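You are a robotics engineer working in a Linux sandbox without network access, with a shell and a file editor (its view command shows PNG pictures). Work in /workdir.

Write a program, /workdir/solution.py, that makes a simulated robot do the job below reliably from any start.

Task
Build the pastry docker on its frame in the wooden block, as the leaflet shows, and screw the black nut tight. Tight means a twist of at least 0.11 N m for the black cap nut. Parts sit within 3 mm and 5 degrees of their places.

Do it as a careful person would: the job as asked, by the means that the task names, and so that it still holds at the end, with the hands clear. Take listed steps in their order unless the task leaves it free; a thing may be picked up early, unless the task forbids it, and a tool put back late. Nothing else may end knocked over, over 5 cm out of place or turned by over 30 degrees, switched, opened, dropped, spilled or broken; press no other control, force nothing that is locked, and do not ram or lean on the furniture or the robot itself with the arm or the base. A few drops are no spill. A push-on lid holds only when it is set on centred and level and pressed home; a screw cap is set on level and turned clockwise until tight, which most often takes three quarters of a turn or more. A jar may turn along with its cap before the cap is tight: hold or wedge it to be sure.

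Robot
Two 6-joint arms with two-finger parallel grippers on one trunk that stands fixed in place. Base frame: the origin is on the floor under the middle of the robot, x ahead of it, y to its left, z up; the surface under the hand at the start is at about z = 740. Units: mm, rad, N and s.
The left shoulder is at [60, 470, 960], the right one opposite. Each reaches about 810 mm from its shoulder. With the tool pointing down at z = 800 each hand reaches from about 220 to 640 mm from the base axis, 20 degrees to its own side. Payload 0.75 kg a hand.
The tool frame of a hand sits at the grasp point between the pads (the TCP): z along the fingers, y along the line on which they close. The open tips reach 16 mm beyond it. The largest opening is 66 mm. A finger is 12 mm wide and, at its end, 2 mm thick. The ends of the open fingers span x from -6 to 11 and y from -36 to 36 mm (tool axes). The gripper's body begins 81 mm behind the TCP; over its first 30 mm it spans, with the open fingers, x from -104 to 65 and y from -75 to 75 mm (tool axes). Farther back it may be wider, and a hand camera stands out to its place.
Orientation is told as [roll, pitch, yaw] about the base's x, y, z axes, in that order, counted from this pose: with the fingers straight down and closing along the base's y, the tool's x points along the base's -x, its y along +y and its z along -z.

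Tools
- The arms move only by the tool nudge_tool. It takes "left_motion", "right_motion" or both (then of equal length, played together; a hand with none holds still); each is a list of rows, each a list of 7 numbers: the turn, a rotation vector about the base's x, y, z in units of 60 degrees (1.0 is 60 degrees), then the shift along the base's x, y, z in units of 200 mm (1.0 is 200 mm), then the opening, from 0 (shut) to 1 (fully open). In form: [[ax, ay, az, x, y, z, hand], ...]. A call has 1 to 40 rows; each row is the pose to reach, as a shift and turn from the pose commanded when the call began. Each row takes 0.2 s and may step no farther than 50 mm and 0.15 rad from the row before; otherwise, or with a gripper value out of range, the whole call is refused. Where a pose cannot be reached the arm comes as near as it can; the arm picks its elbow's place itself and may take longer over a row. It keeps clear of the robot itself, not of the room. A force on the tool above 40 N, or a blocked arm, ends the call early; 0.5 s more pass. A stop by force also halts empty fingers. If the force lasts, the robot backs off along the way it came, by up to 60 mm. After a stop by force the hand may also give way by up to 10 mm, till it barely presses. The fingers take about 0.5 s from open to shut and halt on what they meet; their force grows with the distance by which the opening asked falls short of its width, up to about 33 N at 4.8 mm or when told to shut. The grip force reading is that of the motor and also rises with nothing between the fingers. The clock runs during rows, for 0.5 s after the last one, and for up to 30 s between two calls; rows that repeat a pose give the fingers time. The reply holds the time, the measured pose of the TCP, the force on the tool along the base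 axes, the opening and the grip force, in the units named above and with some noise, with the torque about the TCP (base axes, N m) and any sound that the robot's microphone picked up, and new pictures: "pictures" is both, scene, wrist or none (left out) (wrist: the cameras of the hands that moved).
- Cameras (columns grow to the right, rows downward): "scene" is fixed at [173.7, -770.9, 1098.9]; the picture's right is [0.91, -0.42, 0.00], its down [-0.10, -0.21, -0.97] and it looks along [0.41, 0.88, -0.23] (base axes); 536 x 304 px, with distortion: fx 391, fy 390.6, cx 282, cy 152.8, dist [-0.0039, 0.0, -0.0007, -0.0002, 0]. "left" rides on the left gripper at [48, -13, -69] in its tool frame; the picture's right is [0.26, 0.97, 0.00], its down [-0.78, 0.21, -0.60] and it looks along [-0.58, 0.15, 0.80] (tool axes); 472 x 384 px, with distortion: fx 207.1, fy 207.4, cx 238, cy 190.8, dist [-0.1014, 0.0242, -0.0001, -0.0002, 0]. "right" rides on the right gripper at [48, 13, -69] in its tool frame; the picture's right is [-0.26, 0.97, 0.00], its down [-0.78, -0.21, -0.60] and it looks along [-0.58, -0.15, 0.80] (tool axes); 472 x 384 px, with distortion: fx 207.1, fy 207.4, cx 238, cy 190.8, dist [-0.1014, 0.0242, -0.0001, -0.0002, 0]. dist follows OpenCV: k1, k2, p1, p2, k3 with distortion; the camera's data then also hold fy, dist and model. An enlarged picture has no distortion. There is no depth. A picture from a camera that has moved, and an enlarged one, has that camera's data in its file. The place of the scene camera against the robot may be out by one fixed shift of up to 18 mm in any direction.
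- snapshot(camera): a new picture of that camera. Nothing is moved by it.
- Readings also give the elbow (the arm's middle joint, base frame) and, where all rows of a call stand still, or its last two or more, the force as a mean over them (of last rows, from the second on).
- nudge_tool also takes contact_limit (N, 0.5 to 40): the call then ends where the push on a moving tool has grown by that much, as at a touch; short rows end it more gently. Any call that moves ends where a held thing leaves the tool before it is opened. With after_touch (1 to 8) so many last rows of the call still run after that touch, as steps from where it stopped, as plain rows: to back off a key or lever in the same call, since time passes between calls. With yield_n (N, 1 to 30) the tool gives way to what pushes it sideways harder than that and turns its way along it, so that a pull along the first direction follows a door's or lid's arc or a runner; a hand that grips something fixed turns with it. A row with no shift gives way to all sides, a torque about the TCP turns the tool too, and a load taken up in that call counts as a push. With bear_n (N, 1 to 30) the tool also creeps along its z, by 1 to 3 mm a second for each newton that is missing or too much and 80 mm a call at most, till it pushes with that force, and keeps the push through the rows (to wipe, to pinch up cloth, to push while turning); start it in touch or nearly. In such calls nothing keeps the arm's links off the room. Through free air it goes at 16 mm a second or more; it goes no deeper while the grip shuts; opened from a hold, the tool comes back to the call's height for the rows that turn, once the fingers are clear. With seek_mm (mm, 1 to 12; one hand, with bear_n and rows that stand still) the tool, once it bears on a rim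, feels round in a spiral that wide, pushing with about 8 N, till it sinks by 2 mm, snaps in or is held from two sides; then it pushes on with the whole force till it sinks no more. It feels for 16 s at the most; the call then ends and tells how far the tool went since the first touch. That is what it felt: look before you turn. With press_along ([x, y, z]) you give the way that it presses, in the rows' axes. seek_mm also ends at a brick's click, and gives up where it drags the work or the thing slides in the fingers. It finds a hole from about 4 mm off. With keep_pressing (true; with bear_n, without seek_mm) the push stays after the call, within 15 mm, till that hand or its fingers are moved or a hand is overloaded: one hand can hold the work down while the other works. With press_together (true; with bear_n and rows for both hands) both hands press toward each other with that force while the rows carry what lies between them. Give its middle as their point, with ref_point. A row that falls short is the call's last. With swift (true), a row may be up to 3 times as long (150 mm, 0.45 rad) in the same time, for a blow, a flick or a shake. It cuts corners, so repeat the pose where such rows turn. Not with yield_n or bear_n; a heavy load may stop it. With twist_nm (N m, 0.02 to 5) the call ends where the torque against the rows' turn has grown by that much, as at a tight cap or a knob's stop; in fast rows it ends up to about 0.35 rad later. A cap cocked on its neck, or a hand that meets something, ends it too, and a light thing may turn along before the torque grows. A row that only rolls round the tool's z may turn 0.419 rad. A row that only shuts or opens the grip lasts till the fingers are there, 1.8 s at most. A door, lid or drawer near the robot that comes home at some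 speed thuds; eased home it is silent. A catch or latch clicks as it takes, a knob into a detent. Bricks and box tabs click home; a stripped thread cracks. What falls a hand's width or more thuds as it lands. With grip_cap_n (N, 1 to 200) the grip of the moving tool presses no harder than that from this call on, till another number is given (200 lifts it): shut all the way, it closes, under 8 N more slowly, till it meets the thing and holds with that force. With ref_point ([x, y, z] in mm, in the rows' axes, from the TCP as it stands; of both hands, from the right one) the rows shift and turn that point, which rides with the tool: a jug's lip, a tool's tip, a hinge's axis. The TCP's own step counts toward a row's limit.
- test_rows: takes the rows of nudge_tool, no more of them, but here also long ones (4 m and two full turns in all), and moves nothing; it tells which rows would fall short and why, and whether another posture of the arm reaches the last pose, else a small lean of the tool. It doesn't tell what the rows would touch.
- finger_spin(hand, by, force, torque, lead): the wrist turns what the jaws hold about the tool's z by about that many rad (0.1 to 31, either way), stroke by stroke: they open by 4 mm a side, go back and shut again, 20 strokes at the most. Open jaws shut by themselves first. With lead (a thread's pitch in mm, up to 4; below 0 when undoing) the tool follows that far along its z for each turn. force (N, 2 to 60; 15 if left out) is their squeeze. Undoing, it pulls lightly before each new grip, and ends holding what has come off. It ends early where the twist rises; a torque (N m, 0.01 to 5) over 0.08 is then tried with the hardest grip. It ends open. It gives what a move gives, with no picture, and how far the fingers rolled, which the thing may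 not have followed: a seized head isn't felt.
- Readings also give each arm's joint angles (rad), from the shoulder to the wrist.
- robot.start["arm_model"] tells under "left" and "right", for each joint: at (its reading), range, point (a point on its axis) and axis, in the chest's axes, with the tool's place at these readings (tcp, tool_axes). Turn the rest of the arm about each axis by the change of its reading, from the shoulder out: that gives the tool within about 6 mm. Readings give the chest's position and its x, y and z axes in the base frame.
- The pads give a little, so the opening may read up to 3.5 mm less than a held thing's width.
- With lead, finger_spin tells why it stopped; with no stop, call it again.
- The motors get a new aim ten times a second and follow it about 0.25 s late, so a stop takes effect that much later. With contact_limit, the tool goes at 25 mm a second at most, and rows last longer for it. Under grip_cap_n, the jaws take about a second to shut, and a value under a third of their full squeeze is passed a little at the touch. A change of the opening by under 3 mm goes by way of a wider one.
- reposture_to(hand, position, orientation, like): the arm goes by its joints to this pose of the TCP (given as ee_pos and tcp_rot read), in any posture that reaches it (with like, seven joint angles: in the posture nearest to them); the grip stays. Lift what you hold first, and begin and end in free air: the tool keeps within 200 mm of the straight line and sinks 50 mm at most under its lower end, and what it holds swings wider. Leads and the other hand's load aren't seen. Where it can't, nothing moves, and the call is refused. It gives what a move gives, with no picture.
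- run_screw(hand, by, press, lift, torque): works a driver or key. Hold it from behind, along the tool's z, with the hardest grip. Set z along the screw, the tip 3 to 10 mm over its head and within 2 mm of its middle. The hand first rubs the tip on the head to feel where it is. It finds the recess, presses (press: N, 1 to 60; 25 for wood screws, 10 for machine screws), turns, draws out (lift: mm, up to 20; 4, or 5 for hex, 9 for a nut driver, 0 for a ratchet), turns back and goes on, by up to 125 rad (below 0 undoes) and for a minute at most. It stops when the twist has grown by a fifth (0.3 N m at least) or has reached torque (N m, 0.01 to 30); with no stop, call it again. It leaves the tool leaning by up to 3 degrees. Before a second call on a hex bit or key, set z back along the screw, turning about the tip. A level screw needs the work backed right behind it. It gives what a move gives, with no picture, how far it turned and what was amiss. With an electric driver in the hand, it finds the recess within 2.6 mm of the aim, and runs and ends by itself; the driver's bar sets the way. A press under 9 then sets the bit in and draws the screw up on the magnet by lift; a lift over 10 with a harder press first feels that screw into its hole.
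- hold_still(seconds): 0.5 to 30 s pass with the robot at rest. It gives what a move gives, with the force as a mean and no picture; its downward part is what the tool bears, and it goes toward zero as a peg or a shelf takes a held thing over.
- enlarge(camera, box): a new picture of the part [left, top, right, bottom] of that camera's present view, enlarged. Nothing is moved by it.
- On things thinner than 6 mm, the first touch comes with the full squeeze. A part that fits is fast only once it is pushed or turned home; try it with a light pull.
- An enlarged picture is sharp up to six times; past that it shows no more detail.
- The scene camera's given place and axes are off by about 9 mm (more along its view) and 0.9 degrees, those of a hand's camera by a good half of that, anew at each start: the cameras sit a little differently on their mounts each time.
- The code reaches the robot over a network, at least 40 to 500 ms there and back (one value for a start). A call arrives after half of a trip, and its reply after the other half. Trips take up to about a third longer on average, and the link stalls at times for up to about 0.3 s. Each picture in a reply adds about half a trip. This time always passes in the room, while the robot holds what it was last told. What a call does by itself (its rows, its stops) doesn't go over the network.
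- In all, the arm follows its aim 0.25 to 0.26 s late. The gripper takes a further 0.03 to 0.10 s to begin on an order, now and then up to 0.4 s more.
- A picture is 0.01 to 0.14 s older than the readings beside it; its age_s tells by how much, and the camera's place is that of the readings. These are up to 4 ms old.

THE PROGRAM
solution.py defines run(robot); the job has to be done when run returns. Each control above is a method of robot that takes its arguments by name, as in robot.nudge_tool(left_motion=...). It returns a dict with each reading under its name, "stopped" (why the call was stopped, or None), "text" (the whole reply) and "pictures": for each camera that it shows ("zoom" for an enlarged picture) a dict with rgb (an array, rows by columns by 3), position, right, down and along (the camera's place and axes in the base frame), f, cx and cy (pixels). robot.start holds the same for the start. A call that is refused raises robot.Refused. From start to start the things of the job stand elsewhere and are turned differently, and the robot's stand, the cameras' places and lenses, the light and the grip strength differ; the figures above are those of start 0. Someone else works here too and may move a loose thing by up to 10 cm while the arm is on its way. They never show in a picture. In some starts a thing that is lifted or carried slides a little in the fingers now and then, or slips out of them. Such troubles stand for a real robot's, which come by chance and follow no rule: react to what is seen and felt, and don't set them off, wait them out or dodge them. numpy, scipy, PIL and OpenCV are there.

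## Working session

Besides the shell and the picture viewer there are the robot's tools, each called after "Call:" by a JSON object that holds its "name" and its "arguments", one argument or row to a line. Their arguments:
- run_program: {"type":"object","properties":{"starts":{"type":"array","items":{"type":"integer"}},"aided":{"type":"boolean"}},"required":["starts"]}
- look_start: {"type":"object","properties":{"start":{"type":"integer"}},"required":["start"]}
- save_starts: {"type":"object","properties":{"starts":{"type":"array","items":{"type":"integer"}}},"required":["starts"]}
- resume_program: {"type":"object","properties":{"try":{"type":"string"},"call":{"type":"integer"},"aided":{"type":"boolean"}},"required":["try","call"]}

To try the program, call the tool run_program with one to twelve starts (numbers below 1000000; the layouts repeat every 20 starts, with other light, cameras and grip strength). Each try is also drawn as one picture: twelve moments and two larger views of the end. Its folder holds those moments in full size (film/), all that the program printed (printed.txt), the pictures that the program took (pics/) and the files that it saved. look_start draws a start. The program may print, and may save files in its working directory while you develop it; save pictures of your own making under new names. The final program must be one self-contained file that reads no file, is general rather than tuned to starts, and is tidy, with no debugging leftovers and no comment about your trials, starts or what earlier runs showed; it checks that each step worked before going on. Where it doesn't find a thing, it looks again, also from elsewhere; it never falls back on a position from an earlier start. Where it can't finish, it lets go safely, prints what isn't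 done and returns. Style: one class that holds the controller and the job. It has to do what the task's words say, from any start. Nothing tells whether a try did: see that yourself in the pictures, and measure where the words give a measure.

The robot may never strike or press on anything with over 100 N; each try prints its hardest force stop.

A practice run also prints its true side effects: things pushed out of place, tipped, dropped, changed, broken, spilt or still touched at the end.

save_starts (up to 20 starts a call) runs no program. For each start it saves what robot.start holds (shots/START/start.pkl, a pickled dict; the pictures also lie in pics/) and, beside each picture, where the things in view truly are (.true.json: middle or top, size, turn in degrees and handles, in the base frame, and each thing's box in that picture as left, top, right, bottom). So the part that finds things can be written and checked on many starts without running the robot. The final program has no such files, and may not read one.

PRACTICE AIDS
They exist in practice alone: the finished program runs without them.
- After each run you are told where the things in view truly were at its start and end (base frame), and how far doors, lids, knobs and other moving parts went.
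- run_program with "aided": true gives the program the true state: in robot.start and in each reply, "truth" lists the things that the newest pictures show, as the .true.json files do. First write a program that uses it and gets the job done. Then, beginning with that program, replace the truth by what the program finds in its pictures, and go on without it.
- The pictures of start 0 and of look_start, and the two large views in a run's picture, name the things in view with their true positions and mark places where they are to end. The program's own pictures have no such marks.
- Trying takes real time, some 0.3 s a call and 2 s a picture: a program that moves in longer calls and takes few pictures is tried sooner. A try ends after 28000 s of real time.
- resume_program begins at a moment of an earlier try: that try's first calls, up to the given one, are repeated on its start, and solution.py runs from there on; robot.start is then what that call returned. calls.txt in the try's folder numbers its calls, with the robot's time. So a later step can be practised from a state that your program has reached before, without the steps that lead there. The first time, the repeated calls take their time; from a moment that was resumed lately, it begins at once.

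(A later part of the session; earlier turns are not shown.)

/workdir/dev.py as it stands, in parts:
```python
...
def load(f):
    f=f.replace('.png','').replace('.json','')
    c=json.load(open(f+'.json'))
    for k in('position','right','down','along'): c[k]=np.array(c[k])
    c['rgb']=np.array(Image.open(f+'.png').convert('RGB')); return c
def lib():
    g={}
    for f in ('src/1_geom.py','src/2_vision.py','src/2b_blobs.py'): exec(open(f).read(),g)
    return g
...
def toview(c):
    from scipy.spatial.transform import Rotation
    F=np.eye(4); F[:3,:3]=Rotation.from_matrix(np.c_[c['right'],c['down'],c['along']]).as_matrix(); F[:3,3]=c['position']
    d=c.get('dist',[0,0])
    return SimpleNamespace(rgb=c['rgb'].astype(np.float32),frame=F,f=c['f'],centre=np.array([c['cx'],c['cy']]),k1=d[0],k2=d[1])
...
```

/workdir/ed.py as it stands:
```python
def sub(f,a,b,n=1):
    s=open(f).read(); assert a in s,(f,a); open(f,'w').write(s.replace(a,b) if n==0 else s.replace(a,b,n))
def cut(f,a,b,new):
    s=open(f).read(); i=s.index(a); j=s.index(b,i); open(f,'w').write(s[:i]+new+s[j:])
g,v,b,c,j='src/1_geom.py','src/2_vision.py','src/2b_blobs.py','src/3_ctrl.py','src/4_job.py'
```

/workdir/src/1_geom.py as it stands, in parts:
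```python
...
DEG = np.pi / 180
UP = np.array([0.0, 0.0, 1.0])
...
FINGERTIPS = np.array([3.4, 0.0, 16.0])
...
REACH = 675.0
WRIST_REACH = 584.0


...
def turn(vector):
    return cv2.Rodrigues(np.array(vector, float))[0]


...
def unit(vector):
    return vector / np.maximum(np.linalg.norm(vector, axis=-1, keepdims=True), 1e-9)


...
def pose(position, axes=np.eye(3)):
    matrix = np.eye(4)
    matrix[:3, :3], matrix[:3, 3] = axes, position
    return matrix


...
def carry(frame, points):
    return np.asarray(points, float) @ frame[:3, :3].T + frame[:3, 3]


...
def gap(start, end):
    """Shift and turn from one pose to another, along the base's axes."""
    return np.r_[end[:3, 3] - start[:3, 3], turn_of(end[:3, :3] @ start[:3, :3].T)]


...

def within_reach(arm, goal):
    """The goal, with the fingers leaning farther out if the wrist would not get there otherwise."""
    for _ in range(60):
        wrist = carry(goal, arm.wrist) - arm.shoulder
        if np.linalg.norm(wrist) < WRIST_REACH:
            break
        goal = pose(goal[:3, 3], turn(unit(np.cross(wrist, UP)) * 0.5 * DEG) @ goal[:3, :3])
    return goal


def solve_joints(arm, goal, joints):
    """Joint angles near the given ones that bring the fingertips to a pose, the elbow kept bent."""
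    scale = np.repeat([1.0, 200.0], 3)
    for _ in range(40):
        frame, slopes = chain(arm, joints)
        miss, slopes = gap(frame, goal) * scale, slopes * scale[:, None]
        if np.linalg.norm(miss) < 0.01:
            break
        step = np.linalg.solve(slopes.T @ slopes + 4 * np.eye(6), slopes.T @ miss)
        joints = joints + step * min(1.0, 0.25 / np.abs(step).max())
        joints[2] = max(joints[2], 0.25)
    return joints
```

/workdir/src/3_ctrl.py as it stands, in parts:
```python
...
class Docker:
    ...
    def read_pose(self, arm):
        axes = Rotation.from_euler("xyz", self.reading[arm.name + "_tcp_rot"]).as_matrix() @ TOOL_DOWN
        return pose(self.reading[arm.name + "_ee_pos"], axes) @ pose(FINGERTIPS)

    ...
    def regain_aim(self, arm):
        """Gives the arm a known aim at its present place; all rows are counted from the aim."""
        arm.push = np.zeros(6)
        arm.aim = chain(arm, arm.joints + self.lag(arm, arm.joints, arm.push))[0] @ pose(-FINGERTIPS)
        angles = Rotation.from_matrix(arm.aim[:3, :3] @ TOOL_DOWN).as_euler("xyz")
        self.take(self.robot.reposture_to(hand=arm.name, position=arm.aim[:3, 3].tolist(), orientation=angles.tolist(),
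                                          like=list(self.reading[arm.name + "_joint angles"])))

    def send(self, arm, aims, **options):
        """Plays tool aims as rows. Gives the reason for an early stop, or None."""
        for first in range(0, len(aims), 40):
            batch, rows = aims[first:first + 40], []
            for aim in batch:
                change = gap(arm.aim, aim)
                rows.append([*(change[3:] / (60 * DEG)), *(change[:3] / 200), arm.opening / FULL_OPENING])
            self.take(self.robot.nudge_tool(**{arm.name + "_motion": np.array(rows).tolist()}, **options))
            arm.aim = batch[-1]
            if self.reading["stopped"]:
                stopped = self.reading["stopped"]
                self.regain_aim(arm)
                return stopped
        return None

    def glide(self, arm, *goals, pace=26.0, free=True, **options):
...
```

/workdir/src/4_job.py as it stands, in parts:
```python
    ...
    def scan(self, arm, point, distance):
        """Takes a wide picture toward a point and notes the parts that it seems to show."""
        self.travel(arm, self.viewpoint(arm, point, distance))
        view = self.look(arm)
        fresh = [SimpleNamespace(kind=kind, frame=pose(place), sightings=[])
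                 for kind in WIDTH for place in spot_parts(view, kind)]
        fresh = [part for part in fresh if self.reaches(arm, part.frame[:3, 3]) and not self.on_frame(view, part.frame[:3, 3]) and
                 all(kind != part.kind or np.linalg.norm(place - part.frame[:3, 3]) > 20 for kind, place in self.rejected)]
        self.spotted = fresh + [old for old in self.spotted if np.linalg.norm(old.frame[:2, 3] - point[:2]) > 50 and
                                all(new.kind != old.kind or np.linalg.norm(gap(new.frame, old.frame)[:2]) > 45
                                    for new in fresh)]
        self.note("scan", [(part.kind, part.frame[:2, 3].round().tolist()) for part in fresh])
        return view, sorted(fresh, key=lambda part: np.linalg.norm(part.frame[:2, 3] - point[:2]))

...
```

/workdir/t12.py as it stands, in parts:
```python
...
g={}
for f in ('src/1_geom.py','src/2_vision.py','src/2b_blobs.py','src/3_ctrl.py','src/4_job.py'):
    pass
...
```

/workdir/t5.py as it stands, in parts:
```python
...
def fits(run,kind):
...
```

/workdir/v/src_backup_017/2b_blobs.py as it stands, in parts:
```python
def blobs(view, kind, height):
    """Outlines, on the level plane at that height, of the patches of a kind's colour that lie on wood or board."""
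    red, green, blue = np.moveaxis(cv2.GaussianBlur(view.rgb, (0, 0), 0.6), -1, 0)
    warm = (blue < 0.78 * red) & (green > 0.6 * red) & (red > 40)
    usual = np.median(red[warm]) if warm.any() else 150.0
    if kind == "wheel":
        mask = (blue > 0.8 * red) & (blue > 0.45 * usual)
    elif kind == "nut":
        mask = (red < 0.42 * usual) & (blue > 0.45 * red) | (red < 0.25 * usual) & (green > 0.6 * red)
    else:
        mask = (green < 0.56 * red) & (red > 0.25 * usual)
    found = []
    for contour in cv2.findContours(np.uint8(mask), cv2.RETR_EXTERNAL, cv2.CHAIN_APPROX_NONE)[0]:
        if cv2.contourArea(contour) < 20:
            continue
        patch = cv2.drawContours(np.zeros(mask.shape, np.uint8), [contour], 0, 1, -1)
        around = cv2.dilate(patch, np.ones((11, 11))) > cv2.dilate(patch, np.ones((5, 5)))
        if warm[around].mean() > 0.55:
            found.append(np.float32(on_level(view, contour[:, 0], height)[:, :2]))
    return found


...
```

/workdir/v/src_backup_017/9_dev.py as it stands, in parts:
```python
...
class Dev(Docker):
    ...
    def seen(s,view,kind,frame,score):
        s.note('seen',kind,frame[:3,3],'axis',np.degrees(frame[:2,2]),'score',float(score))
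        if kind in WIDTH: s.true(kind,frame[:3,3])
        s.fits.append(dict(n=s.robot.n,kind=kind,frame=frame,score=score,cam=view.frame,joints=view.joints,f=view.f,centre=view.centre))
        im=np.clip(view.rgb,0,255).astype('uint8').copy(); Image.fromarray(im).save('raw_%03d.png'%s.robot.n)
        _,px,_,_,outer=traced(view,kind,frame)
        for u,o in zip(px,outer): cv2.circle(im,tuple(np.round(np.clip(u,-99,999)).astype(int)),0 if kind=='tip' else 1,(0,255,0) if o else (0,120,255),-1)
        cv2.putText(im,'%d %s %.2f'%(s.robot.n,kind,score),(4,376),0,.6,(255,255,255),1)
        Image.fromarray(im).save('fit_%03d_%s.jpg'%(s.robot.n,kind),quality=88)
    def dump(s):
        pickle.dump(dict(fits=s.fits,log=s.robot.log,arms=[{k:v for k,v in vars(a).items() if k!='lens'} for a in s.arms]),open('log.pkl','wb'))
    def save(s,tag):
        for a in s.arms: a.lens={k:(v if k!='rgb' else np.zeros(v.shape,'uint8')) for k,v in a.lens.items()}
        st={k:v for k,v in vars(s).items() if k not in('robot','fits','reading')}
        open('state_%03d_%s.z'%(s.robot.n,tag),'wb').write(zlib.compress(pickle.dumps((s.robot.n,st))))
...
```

View /workdir/v/a.png

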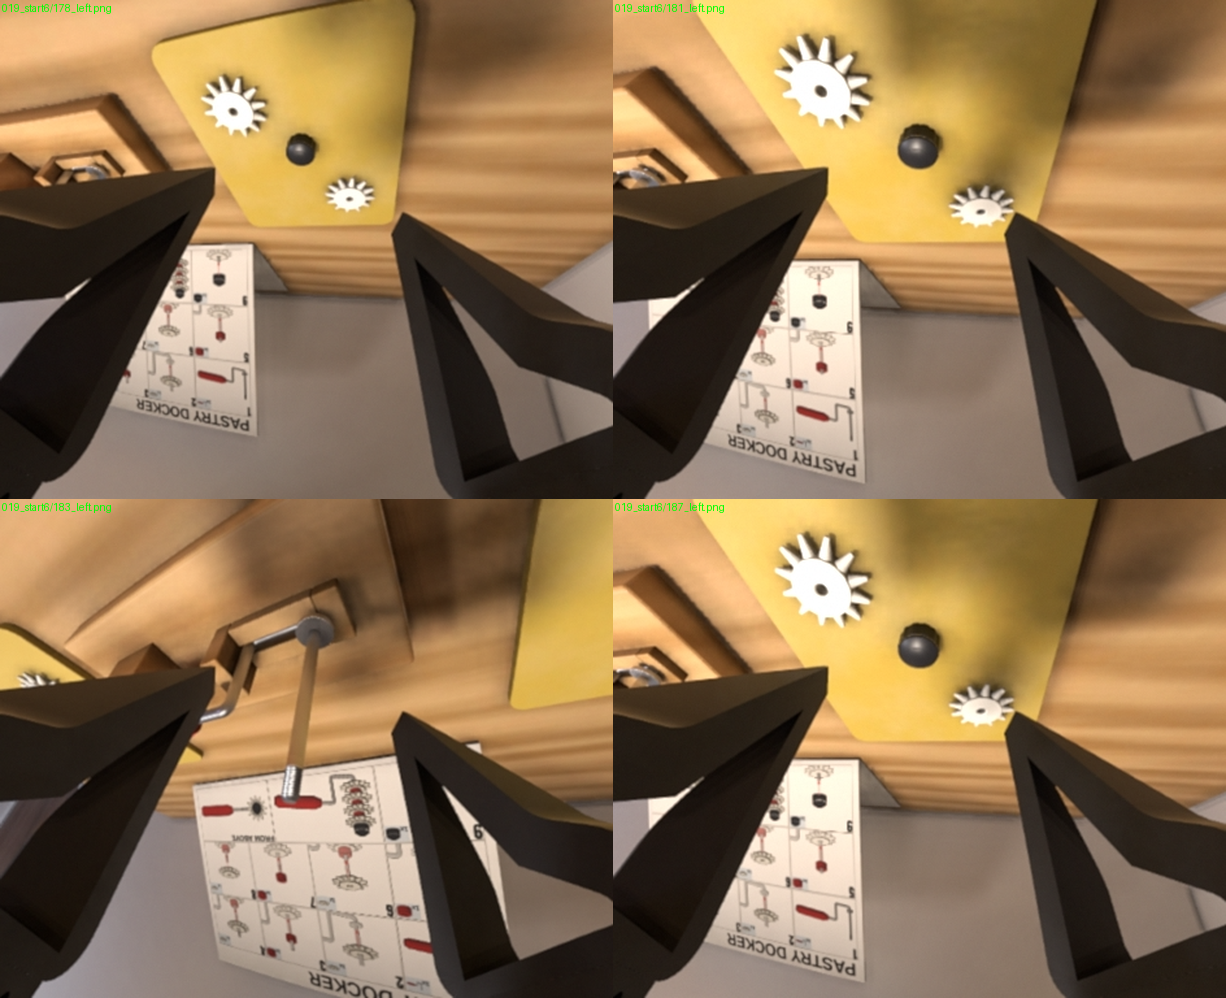

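```bash
cd /workdir && python - <<'E'
from dev import *
L=lib()
ims=[]
for n in (181,187):
    v=toview(load('runs/019_start6/pics/%d_left.png'%n))
    red,green,blue=np.moveaxis(cv2.GaussianBlur(v.rgb,(0,0),.6),-1,0)
    warm=(blue<.78*red)&(green>.6*red)&(red>40); usual=np.median(red[warm])
    mask=(red<.42*usual)&(blue>.45*red)|(red<.25*usual)&(green>.6*red)
    print(n,usual,[ (np.round(cv2.minAreaRect(e)[1])) for e in L['blobs'](v,'nut',753.5)])
    im=np.uint8(v.rgb).copy(); im[mask]=(0,255,0); im[~warm&~mask]=(0,0,255); ims.append(cv2.resize(im[60:200,170:340],None,fx=3,fy=3,interpolation=0))
Image.fromarray(np.concatenate(ims,1)).save('v/a.png')
E
```

```text
181 150.02197 [array([2615., 1152.]), array([15., 25.])]
187 149.26785 [array([2613., 1150.]), array([18., 26.])]
```

View /workdir/v/a.png

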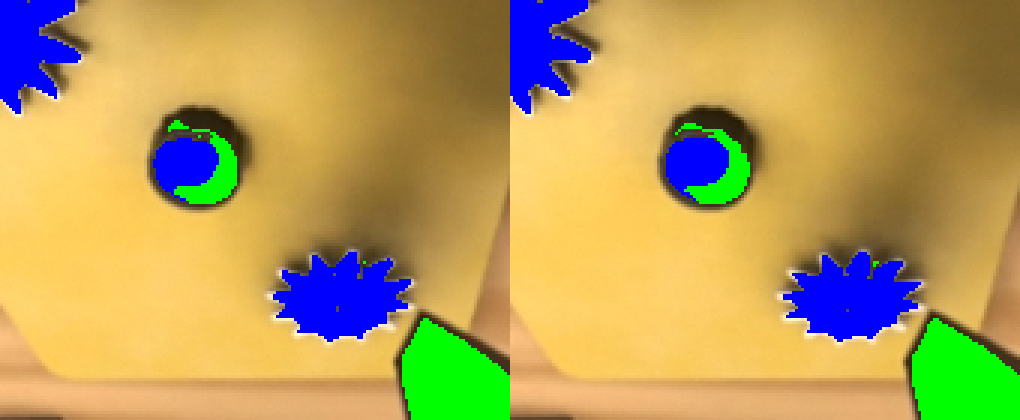

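```bash
cd /workdir && cat > t13.py <<'E'
from dev import *
import os,sys
def cases():
    for run in sorted(glob.glob('runs/01[4-9]_*')+glob.glob('runs/0[2-9]*')):
        if not os.path.exists(run+'/log.pkl'): continue
        D=pickle.load(open(run+'/log.pkl','rb'))
        snaps=[(n,k,r) for n,name,k,r in D['log'] if name=='snapshot']
        files=[f for f in sorted(glob.glob(run+'/pics/*.png'),key=lambda f:int(os.path.basename(f).split('_')[0])) if not f.endswith(('zoom.png','scene.png')) and not os.path.basename(f).startswith('000')]
        if len(files)!=len(snaps): continue
        for f,(n,k,r) in zip(files,snaps):
            if r.get('truth') is not None: yield f,r['truth']
if __name__=='__main__':
    C=list(cases()); pickle.dump(C,open('v/cases.pkl','wb')); print(len(C)); print(C[5])
E
python t13.py
```

```text
597
('runs/016_start1/pics/055_left.png', [{'name': 'spiked wheel', 'centre': [508.0, 210.0, 754.0], 'size': [51.0, 51.0, 10.0], 'yaw': -90.0, 'tilt': 0, 'foot_top_z': [749.0, 759.0]}, {'name': 'red spacer', 'centre': [644.0, -209.0, 754.0], 'size': [19.0, 19.0, 10.0], 'yaw': -101.0, 'tilt': 0, 'foot_top_z': [749.0, 759.0]}, {'name': 'spiked wheel', 'centre': [529.0, -197.0, 754.0], 'size': [51.0, 51.0, 10.0], 'yaw': -89.0, 'tilt': 0, 'foot_top_z': [749.0, 759.0]}, {'name': 'red spacer', 'centre': [621.0, 205.0, 754.0], 'size': [19.0, 19.0, 10.0], 'yaw': -90.0, 'tilt': 0, 'foot_top_z': [749.0, 759.0]}, {'name': 'spiked wheel', 'centre': [616.0, 292.0, 754.0], 'size': [51.0, 51.0, 10.0], 'yaw': -70.0, 'tilt': 0, 'foot_top_z': [749.0, 759.0]}, {'name': 'red spacer', 'centre': [508.0, -283.0, 754.0], 'size': [19.0, 19.0, 10.0], 'yaw': -101.0, 'tilt': 0, 'foot_top_z': [749.0, 759.0]}, {'name': 'spiked wheel', 'centre': [617.0, -296.0, 754.0], 'size': [51.0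, 51.0, 10.0], 'yaw': -94.0, 'tilt': 0, 'foot_top_z': [749.0, 759.0]}, {'name': 'black cap nut', 'centre': [511.0, 298.0, 757.0], 'size': [26.0, 26.0, 17.0], 'yaw': -90.0, 'tilt': 0, 'foot_top_z': [749.0, 766.0]}, {'name': 'yellow cutting board', 'centre': [566.0, 250.0, 744.0], 'size': [180.0, 220.0, 9.0], 'yaw': -90.0, 'tilt': 0, 'foot_top_z': [740.0, 749.0]}, {'name': 'wooden assembly block', 'centre': [536.0, 0.0, 783.0], 'size': [210.0, 100.0, 86.0], 'yaw': -90.0, 'tilt': 0, 'foot_top_z': [740.0, 826.0]}, {'name': 'docker frame', 'centre': [536.0, -13.0, 817.0], 'size': [175.0, 24.0, 97.0], 'yaw': -90.0, 'tilt': 0, 'foot_top_z': [768.0, 865.0]}, {'name': 'yellow cutting board', 'centre': [576.0, -247.0, 744.0], 'size': [180.0, 220.0, 9.0], 'yaw': -101.0, 'tilt': 0, 'foot_top_z': [740.0, 749.0]}, {'name': 'docker leaflet', 'centre': [825.0, 14.0, 873.0], 'size': [420.0, 193.0, 265.0], 'yaw': -90.0, 'tilt': 0, 'foot_top_z': [740.0, 1005.0]}])
```

```bash
cd /workdir && cat > t14.py <<'E'
from dev import *
import sys
from collections import Counter
L=lib()
C=pickle.load(open('v/cases.pkl','rb'))
V=[(f,toview(load(f)),t) for f,t in C]
def bench(kind,spot,show=0):
    hit=miss=false=0; M=[];F=[]
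    for f,v,T in V:
        found=[p for p in spot(v,kind) if 300<p[0]<760 and abs(p[1])<480]
        ts=[np.array(t['centre']) for t in T if kind in t['name']]
        for p in found:
            if not any(np.linalg.norm(np.cross(c-v.frame[:3,3],L['unit'](p-v.frame[:3,3])))<45 for c in ts): false+=1; F.append((f,L['project'](v,p)))
        for c in ts:
            if c[2]>765: continue
            u=L['project'](v,c); loc=L['carry'](L['inverse'](v.frame),c)
            if loc[2]<0 or np.linalg.norm(loc)>380 or not(90<u[0]<400 and 40<u[1]<(125 if 'left' in f or 1 else 0) or 185<u[0]<285 and 40<u[1]<200): continue
            if any(np.linalg.norm(p[:2]-c[:2])<45 for p in found): hit+=1
            else: miss+=1; M.append((f,u))
    print(kind,'hit',hit,'miss',miss,'false',false); return M,F
def sheet(items,out='v/a.png',n=24):
    ims=[]
    for f,u in items[:n]:
        im=Image.open(f).convert('RGB').crop((int(u[0]-60),int(u[1]-60),int(u[0]+60),int(u[1]+60))).resize((200,200)); a=np.array(im); cv2.putText(a,f[5:].replace('/pics','').replace('start','')[:-4],(2,12),0,.42,(0,255,0)); ims.append(a)
    while len(ims)%6: ims.append(np.zeros((200,200,3),'uint8'))
    Image.fromarray(np.concatenate([np.concatenate(ims[i:i+6],1) for i in range(0,len(ims),6)])).save(out)
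if __name__=='__main__':
    A=[]
    for k in ('nut','spacer','wheel'):
        M,F=bench(k,L['spot_parts']); A+=M[:12]
    sheet(A,n=36)
E
python t14.py
```

```text
nut hit 158 miss 8 false 90
spacer hit 358 miss 18 false 5
wheel hit 447 miss 20 false 6
```

View /workdir/v/a.png

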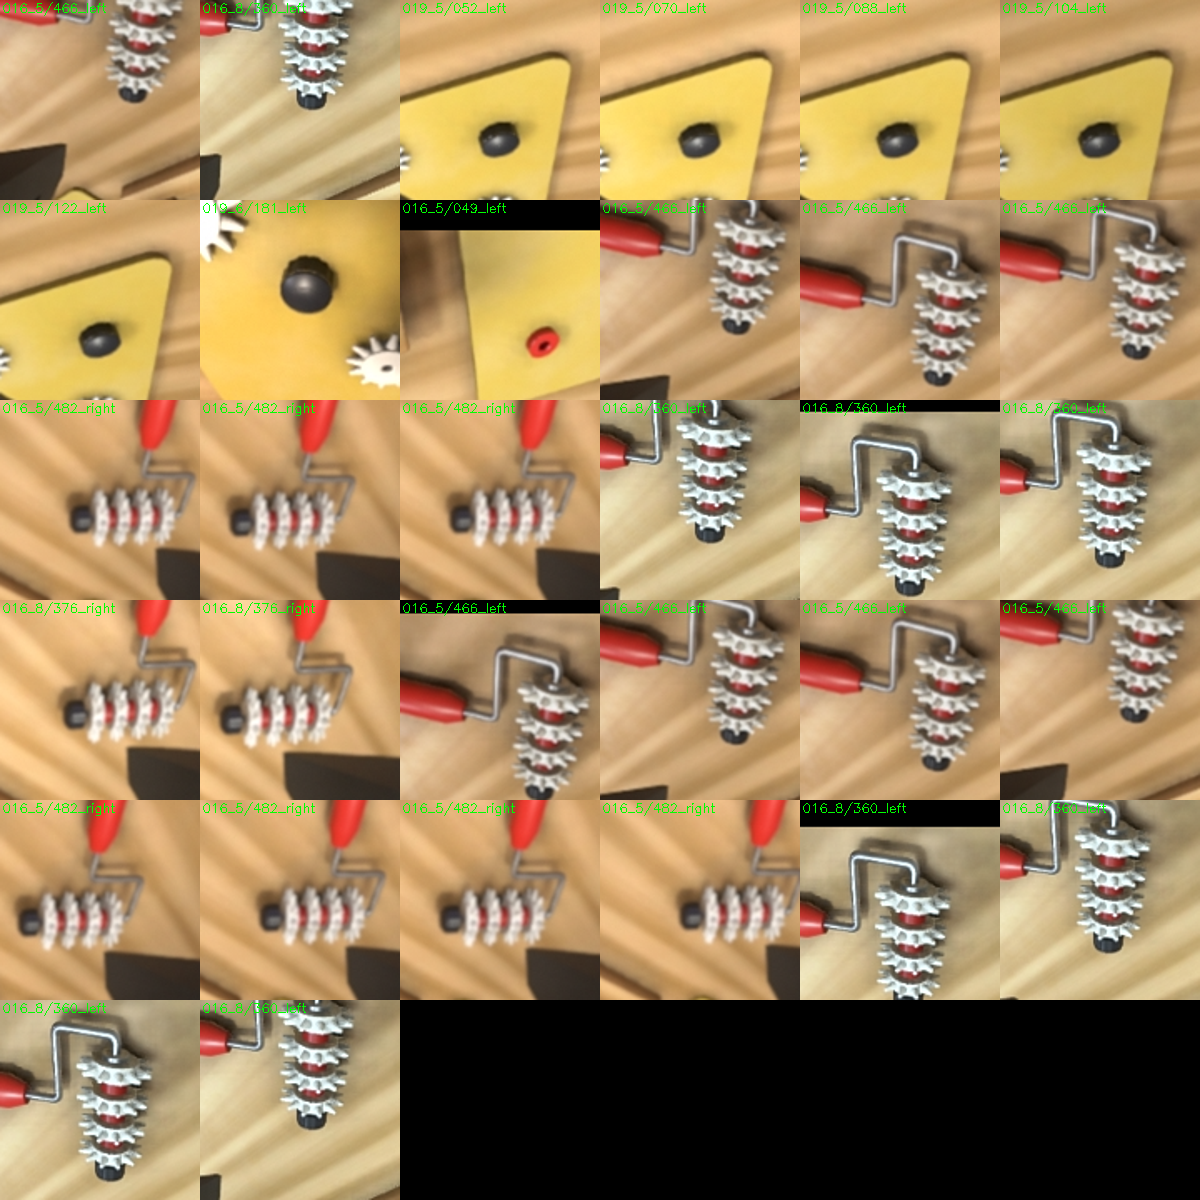

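```bash
cd /workdir && sed -i "s/^V=\[(f,toview(load(f)),t) for f,t in C\]/V=[(f,toview(load(f)),t) for f,t in C if '016_start5' not in f and '016_start8' not in f]/" t14.py && python - <<'E'
from t14 import *
src=open('src/2b_blobs.py').read()
old="mask = (red < 0.42 * usual) & (blue > 0.45 * red) | (red < 0.25 * usual) & (green > 0.6 * red)"
for new in (old,"mask = (red < 0.42 * usual) & (blue > 0.45 * red) | (red < 0.25 * usual) & (green > 0.6 * red) | (red < 0.7 * usual) & (blue > 0.8 * red)",
 "mask = (red < usual * np.clip(blue / (red + 1), 0.28, 0.75)) & (green > 0.6 * red)",
 "mask = (red < usual * np.clip(0.9*blue / (red + 1), 0.3, 0.7)) & (green > 0.6 * red)",
 "mask = (red < usual * np.clip(0.8*blue / (red + 1), 0.28, 0.7)) & (green > 0.6 * red)",
 "mask = (red < usual * np.clip(0.7*blue / (red + 1), 0.3, 0.7)) & (green > 0.6 * red)",
 "mask = (red < usual * np.clip(0.8*blue / (red + 1), 0.28, 0.6)) & (green > 0.7 * red)",):
    exec(src.replace(old,new),L); print(new); M,F=bench('nut',L['spot_parts'])
    if '0.8*blue' in new and '0.28, 0.7' in new: sheet(M[:6]+F[::max(1,len(F)//30)],n=36)
E
```

```text
mask = (red < 0.42 * usual) & (blue > 0.45 * red) | (red < 0.25 * usual) & (green > 0.6 * red)
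nut hit 148 miss 6 false 80
mask = (red < 0.42 * usual) & (blue > 0.45 * red) | (red < 0.25 * usual) & (green > 0.6 * red) | (red < 0.7 * usual) & (blue > 0.8 * red)
nut hit 149 miss 5 false 81
mask = (red < usual * np.clip(blue / (red + 1), 0.28, 0.75)) & (green > 0.6 * red)
nut hit 149 miss 5 false 203
mask = (red < usual * np.clip(0.9*blue / (red + 1), 0.3, 0.7)) & (green > 0.6 * red)
nut hit 149 miss 5 false 130
mask = (red < usual * np.clip(0.8*blue / (red + 1), 0.28, 0.7)) & (green > 0.6 * red)
nut hit 149 miss 5 false 74
mask = (red < usual * np.clip(0.7*blue / (red + 1), 0.3, 0.7)) & (green > 0.6 * red)
nut hit 149 miss 5 false 29
mask = (red < usual * np.clip(0.8*blue / (red + 1), 0.28, 0.6)) & (green > 0.7 * red)
nut hit 149 miss 5 false 52
```

View /workdir/v/a.png

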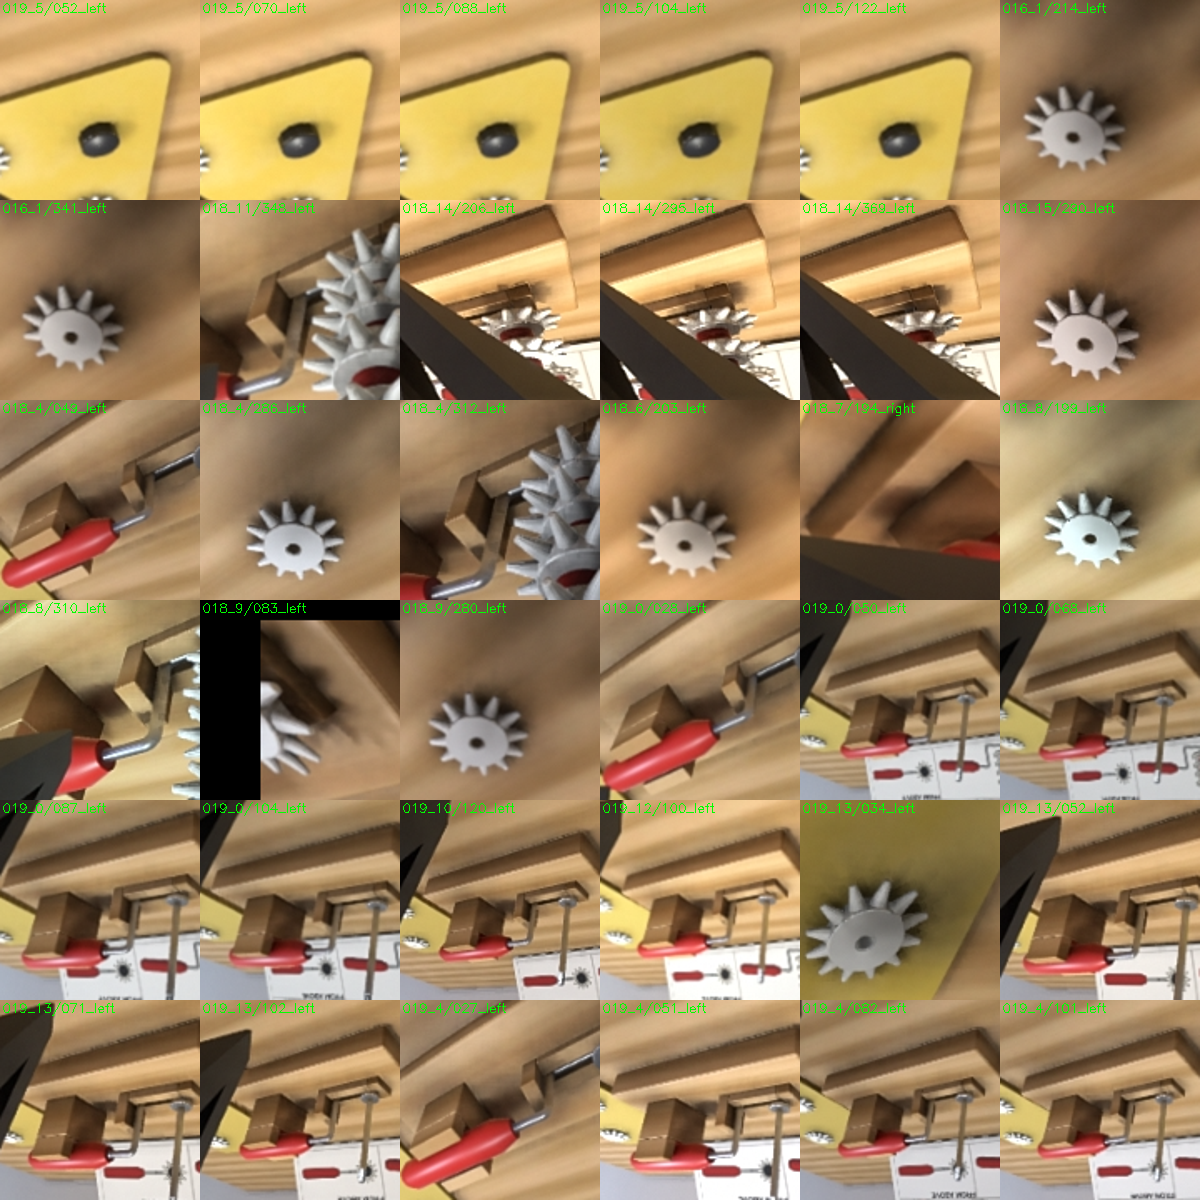

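```bash
cd /workdir && python - <<'E'
from ed import *
sub(b,"mask = (red < 0.42 * usual) & (blue > 0.45 * red) | (red < 0.25 * usual) & (green > 0.6 * red)","mask = (red < usual * np.clip(0.7 * blue / (red + 1), 0.3, 0.7)) & (green > 0.6 * red)")
from t14 import *
for f,v_,T in V:
    if '019_start5/pics/052' in f or '016_start5/pics/049' in f:
        print([ (np.round(cv2.minAreaRect(e)[0]),np.round(cv2.minAreaRect(e)[1])) for e in L['blobs'](v_,'nut',753.5)],[t['centre'] for t in T if 'nut' in t['name']],v_.frame[:3,3])
M,F=bench('spacer',L['spot_parts']);M2,F2=bench('wheel',L['spot_parts']); sheet(M+F+M2+F2)
E
```

```text
[(array([  518., -1822.]), array([1371., 3561.])), (array([560., 281.]), array([42., 25.]))] [[512.0, 285.0, 757.0]] [287.5 239.2 941.3]
spacer hit 331 miss 5 false 4
wheel hit 411 miss 4 false 4
```

View /workdir/v/a.png

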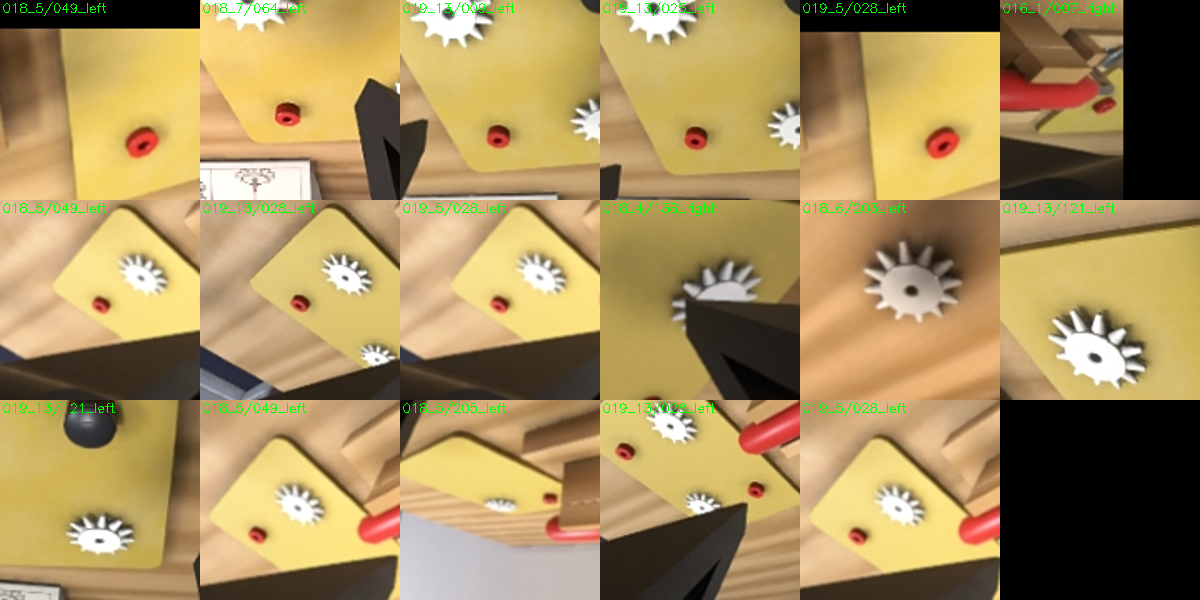

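```bash
cd /workdir && python - <<'E'
from t14 import *
ims=[]
for f,v,T in V:
    if '018_start6/pics/203' in f or '019_start13/pics/121' in f:
        print(f,[ (np.round(cv2.minAreaRect(e)[0]),np.round(cv2.minAreaRect(e)[1])) for e in L['blobs'](v,'wheel',750)],[t['centre'] for t in T if 'wheel' in t['name']],v.frame[:3,3])
        red,green,blue=np.moveaxis(cv2.GaussianBlur(v.rgb,(0,0),.6),-1,0)
        warm=(blue<.78*red)&(green>.6*red)&(red>40); usual=np.median(red[warm]); print(usual,np.percentile((blue/red)[warm],[5,50,90,95]))
        mask=(blue > 0.8 * red) & (blue > 0.45 * usual)
        im=np.uint8(v.rgb).copy(); im[mask]=(0,255,0); ims.append(im)
Image.fromarray(np.concatenate(ims,1)).save('v/a.png')
R=[]
for f,v,T in V[::3]:
    red,green,blue=np.moveaxis(cv2.GaussianBlur(v.rgb,(0,0),.6),-1,0)
    warm=(blue<.78*red)&(green>.6*red)&(red>40)
    for e in L['spot_parts'](v,'wheel'):
        u=L['project'](v,e+[0,0,10]).astype(int); p=(blue/(red+.1))[max(u[1]-6,0):u[1]+7,max(u[0]-6,0):u[0]+7]
        R.append((np.percentile(p,70),*np.percentile((blue/(red+.1))[warm],[50,90])))
R=np.array(R); print(np.percentile(R,[0,2,10,50,90,98,100],axis=0)); print(np.corrcoef(R.T))
E
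```

```text
runs/018_start6/pics/203_left.png [(array([1883., -897.]), array([1955., 2326.])), (array([ 602., -251.]), array([35., 29.])), (array([  827., -1500.]), array([ 259., 2186.])), (array([743., 156.]), array([147.,  38.])), (array([357.,   8.]), array([42., 33.])), (array([341.,  22.]), array([3., 9.]))] [[535.0, 65.0, 789.0], [363.0, -1.0, 745.0], [534.0, 65.0, 809.0], [616.0, -290.0, 754.0]] [284.5  97.2 888.7]
201.38814 [0.41 0.51 0.6  0.73]
runs/019_start13/pics/121_left.png [(array([1054.,  856.]), array([820., 129.])), (array([676., 287.]), array([63., 57.])), (array([ 659., -111.]), array([29., 30.])), (array([548., 185.]), array([57., 64.]))] [[508.0, 210.0, 754.0], [511.0, -210.0, 754.0], [616.0, 292.0, 754.0], [616.0, -290.0, 754.0]] [408.1 322.  897.2]
158.66064 [0.41 0.54 0.63 0.64]
[[0.79 0.46 0.54]
 [0.82 0.47 0.55]
 [0.88 0.48 0.58]
 [0.99 0.54 0.66]
 [1.04 0.61 0.73]
 [1.05 0.64 0.75]
 [1.1  0.65 0.75]]
[[1.   0.26 0.03]
 [0.26 1.   0.52]
 [0.03 0.52 1.  ]]
```

View /workdir/v/a.png

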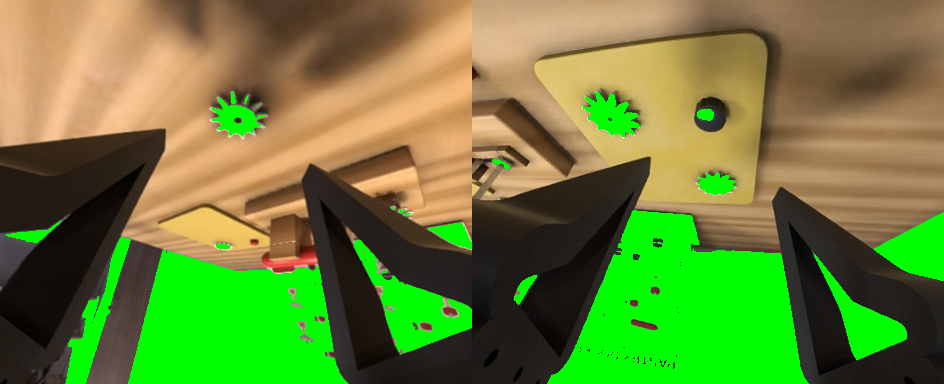

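```bash
cd /workdir && python - <<'E'
from ed import *
sub(b,"""    usual = np.median(red[warm]) if warm.any() else 150.0
""","""    if not warm.any():
        return []
    usual, blueness = np.median(red[warm]), blue / (red + 1)
""")
sub(b,"mask = (blue > 0.8 * red) & (blue > 0.45 * usual)","mask = (blueness > min(0.8, np.percentile(blueness[warm], 90) + 0.12)) & (blue > 0.4 * usual)")
sub(b,"np.clip(0.7 * blue / (red + 1), 0.3, 0.7)","np.clip(0.7 * blueness, 0.3, 0.7)")
cut(g,"def within_reach","def solve_joints",'''def within_reach(arm, goal):
    """The goal, with the fingers leaning out if the wrist would not get there, or back if it would come straight."""
    for _ in range(90):
        wrist = carry(goal, arm.wrist) - arm.shoulder
        stretch, outward = np.linalg.norm(wrist), unit(np.cross(wrist, UP))
        forearm = turn(-outward * np.arccos(min(stretch / ARM_LENGTH, 1))) @ unit(wrist)
        if stretch < WRIST_REACH and np.linalg.norm(np.cross(goal[:3, 2], forearm)) > WRIST_BEND:
            break
        goal = pose(goal[:3, 3], turn(outward * (0.5 if stretch > WRIST_REACH else -0.5) * DEG) @ goal[:3, :3])
    return goal


''')
sub(g,"WRIST_REACH = 584.0\n","ARM_LENGTH, WRIST_REACH, WRIST_BEND = 606.0, 584.0, 0.17\n")
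sub(c,'''            if self.reading["stopped"]:
                stopped = self.reading["stopped"]
                self.regain_aim(arm)
                return stopped
        return None
''','''            strayed = np.linalg.norm(gap(self.read_pose(arm), arm.aim @ pose(FINGERTIPS))[:3]) > 40
            if self.reading["stopped"] or strayed or "out of reach" in self.reading["text"]:
                self.regain_aim(arm)
                return True
        return False
''')
sub(c,"Gives the reason for an early stop, or None.","Tells whether they ended early.")
E
python t12.py | head -9; python - <<'E'
from t14 import *
for k in ('nut','spacer','wheel'): bench(k,L['spot_parts'])
from t5 import fits
ims=[]
for r,k in ((2,'nut'),(4,'nut'),(5,'nut'),(9,'nut'),(3,'nut'),(10,'nut'),(12,'nut'),(13,'nut'),(0,'spacer'),(1,'spacer'),(2,'spacer'),(3,'spacer')):
    fs=list(fits('runs/019_start%d'%r,k))[-4:]
    row=[]
    for f,v,t in fs[:3]:
        u=L['project'](v,f['frame'][:3,3]+[0,0,8]); im=Image.fromarray(np.uint8(255*(v.rgb/255)**.7)).crop((int(u[0]-130),int(u[1]-130),int(u[0]+130),int(u[1]+130))).resize((200,200)); a=np.array(im); cv2.putText(a,'%d %s %.2f'%(r,t[1:] if t else '',f['score']),(2,12),0,.42,(0,255,0)); row.append(a)
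    ims.append(np.concatenate(row,1))
Image.fromarray(np.concatenate([np.concatenate(ims[i:i+2],1) for i in range(0,12,2)])).save('v/a.png')
E
```

```text
250 [ 2.78 -0.   -0.27] [2.7  0.   0.15] [2.62 0.   0.59] [2.86 0.   0.31] [2.81 0.   0.94] [2.8  0.01 0.15]
300 [2.48 0.   0.16] [2.55 0.   0.16] [2.47 0.   0.55] [2.71 0.   0.26] [2.72 0.   0.75] [2.65 0.01 0.15]
350 [2.34 0.   0.16] [2.4  0.   0.16] [2.31 0.   0.54] [2.54 0.   0.27] [2.59 0.   0.64] [2.49 0.01 0.16]
400 [2.19 0.   0.16] [2.24 0.   0.19] [2.14 0.   0.57] [2.37 0.   0.31] [2.45 0.   0.59] [2.34 0.01 0.16]
450 [2.04 0.   0.17] [2.04 0.   0.28] [1.94 0.   0.62] [2.18 0.   0.36] [2.29 0.   0.58] [2.19 0.   0.17]
500 [1.83 0.   0.29] [1.82 0.   0.39] [1.73 0.   0.69] [1.98 0.   0.44] [2.11 0.   0.6 ] [2.01 0.   0.2 ]
550 [1.58 0.   0.42] [1.58 0.   0.5 ] [1.49 0.   0.78] [1.76 0.   0.53] [1.92 0.   0.65] [1.79 0.   0.31]
600 [1.3  0.   0.56] [1.3  0.   0.64] [1.19 0.   0.9 ] [1.52 0.   0.64] [1.71 0.   0.72] [1.55 0.   0.42]
650 [0.93 0.   0.75] [0.93 0.   0.83] [0.77 0.   1.09] [1.22 0.   0.77] [1.46 0.   0.81] [1.26 0.   0.57]
nut hit 149 miss 5 false 29
spacer hit 331 miss 5 false 4
wheel hit 412 miss 3 false 3
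```

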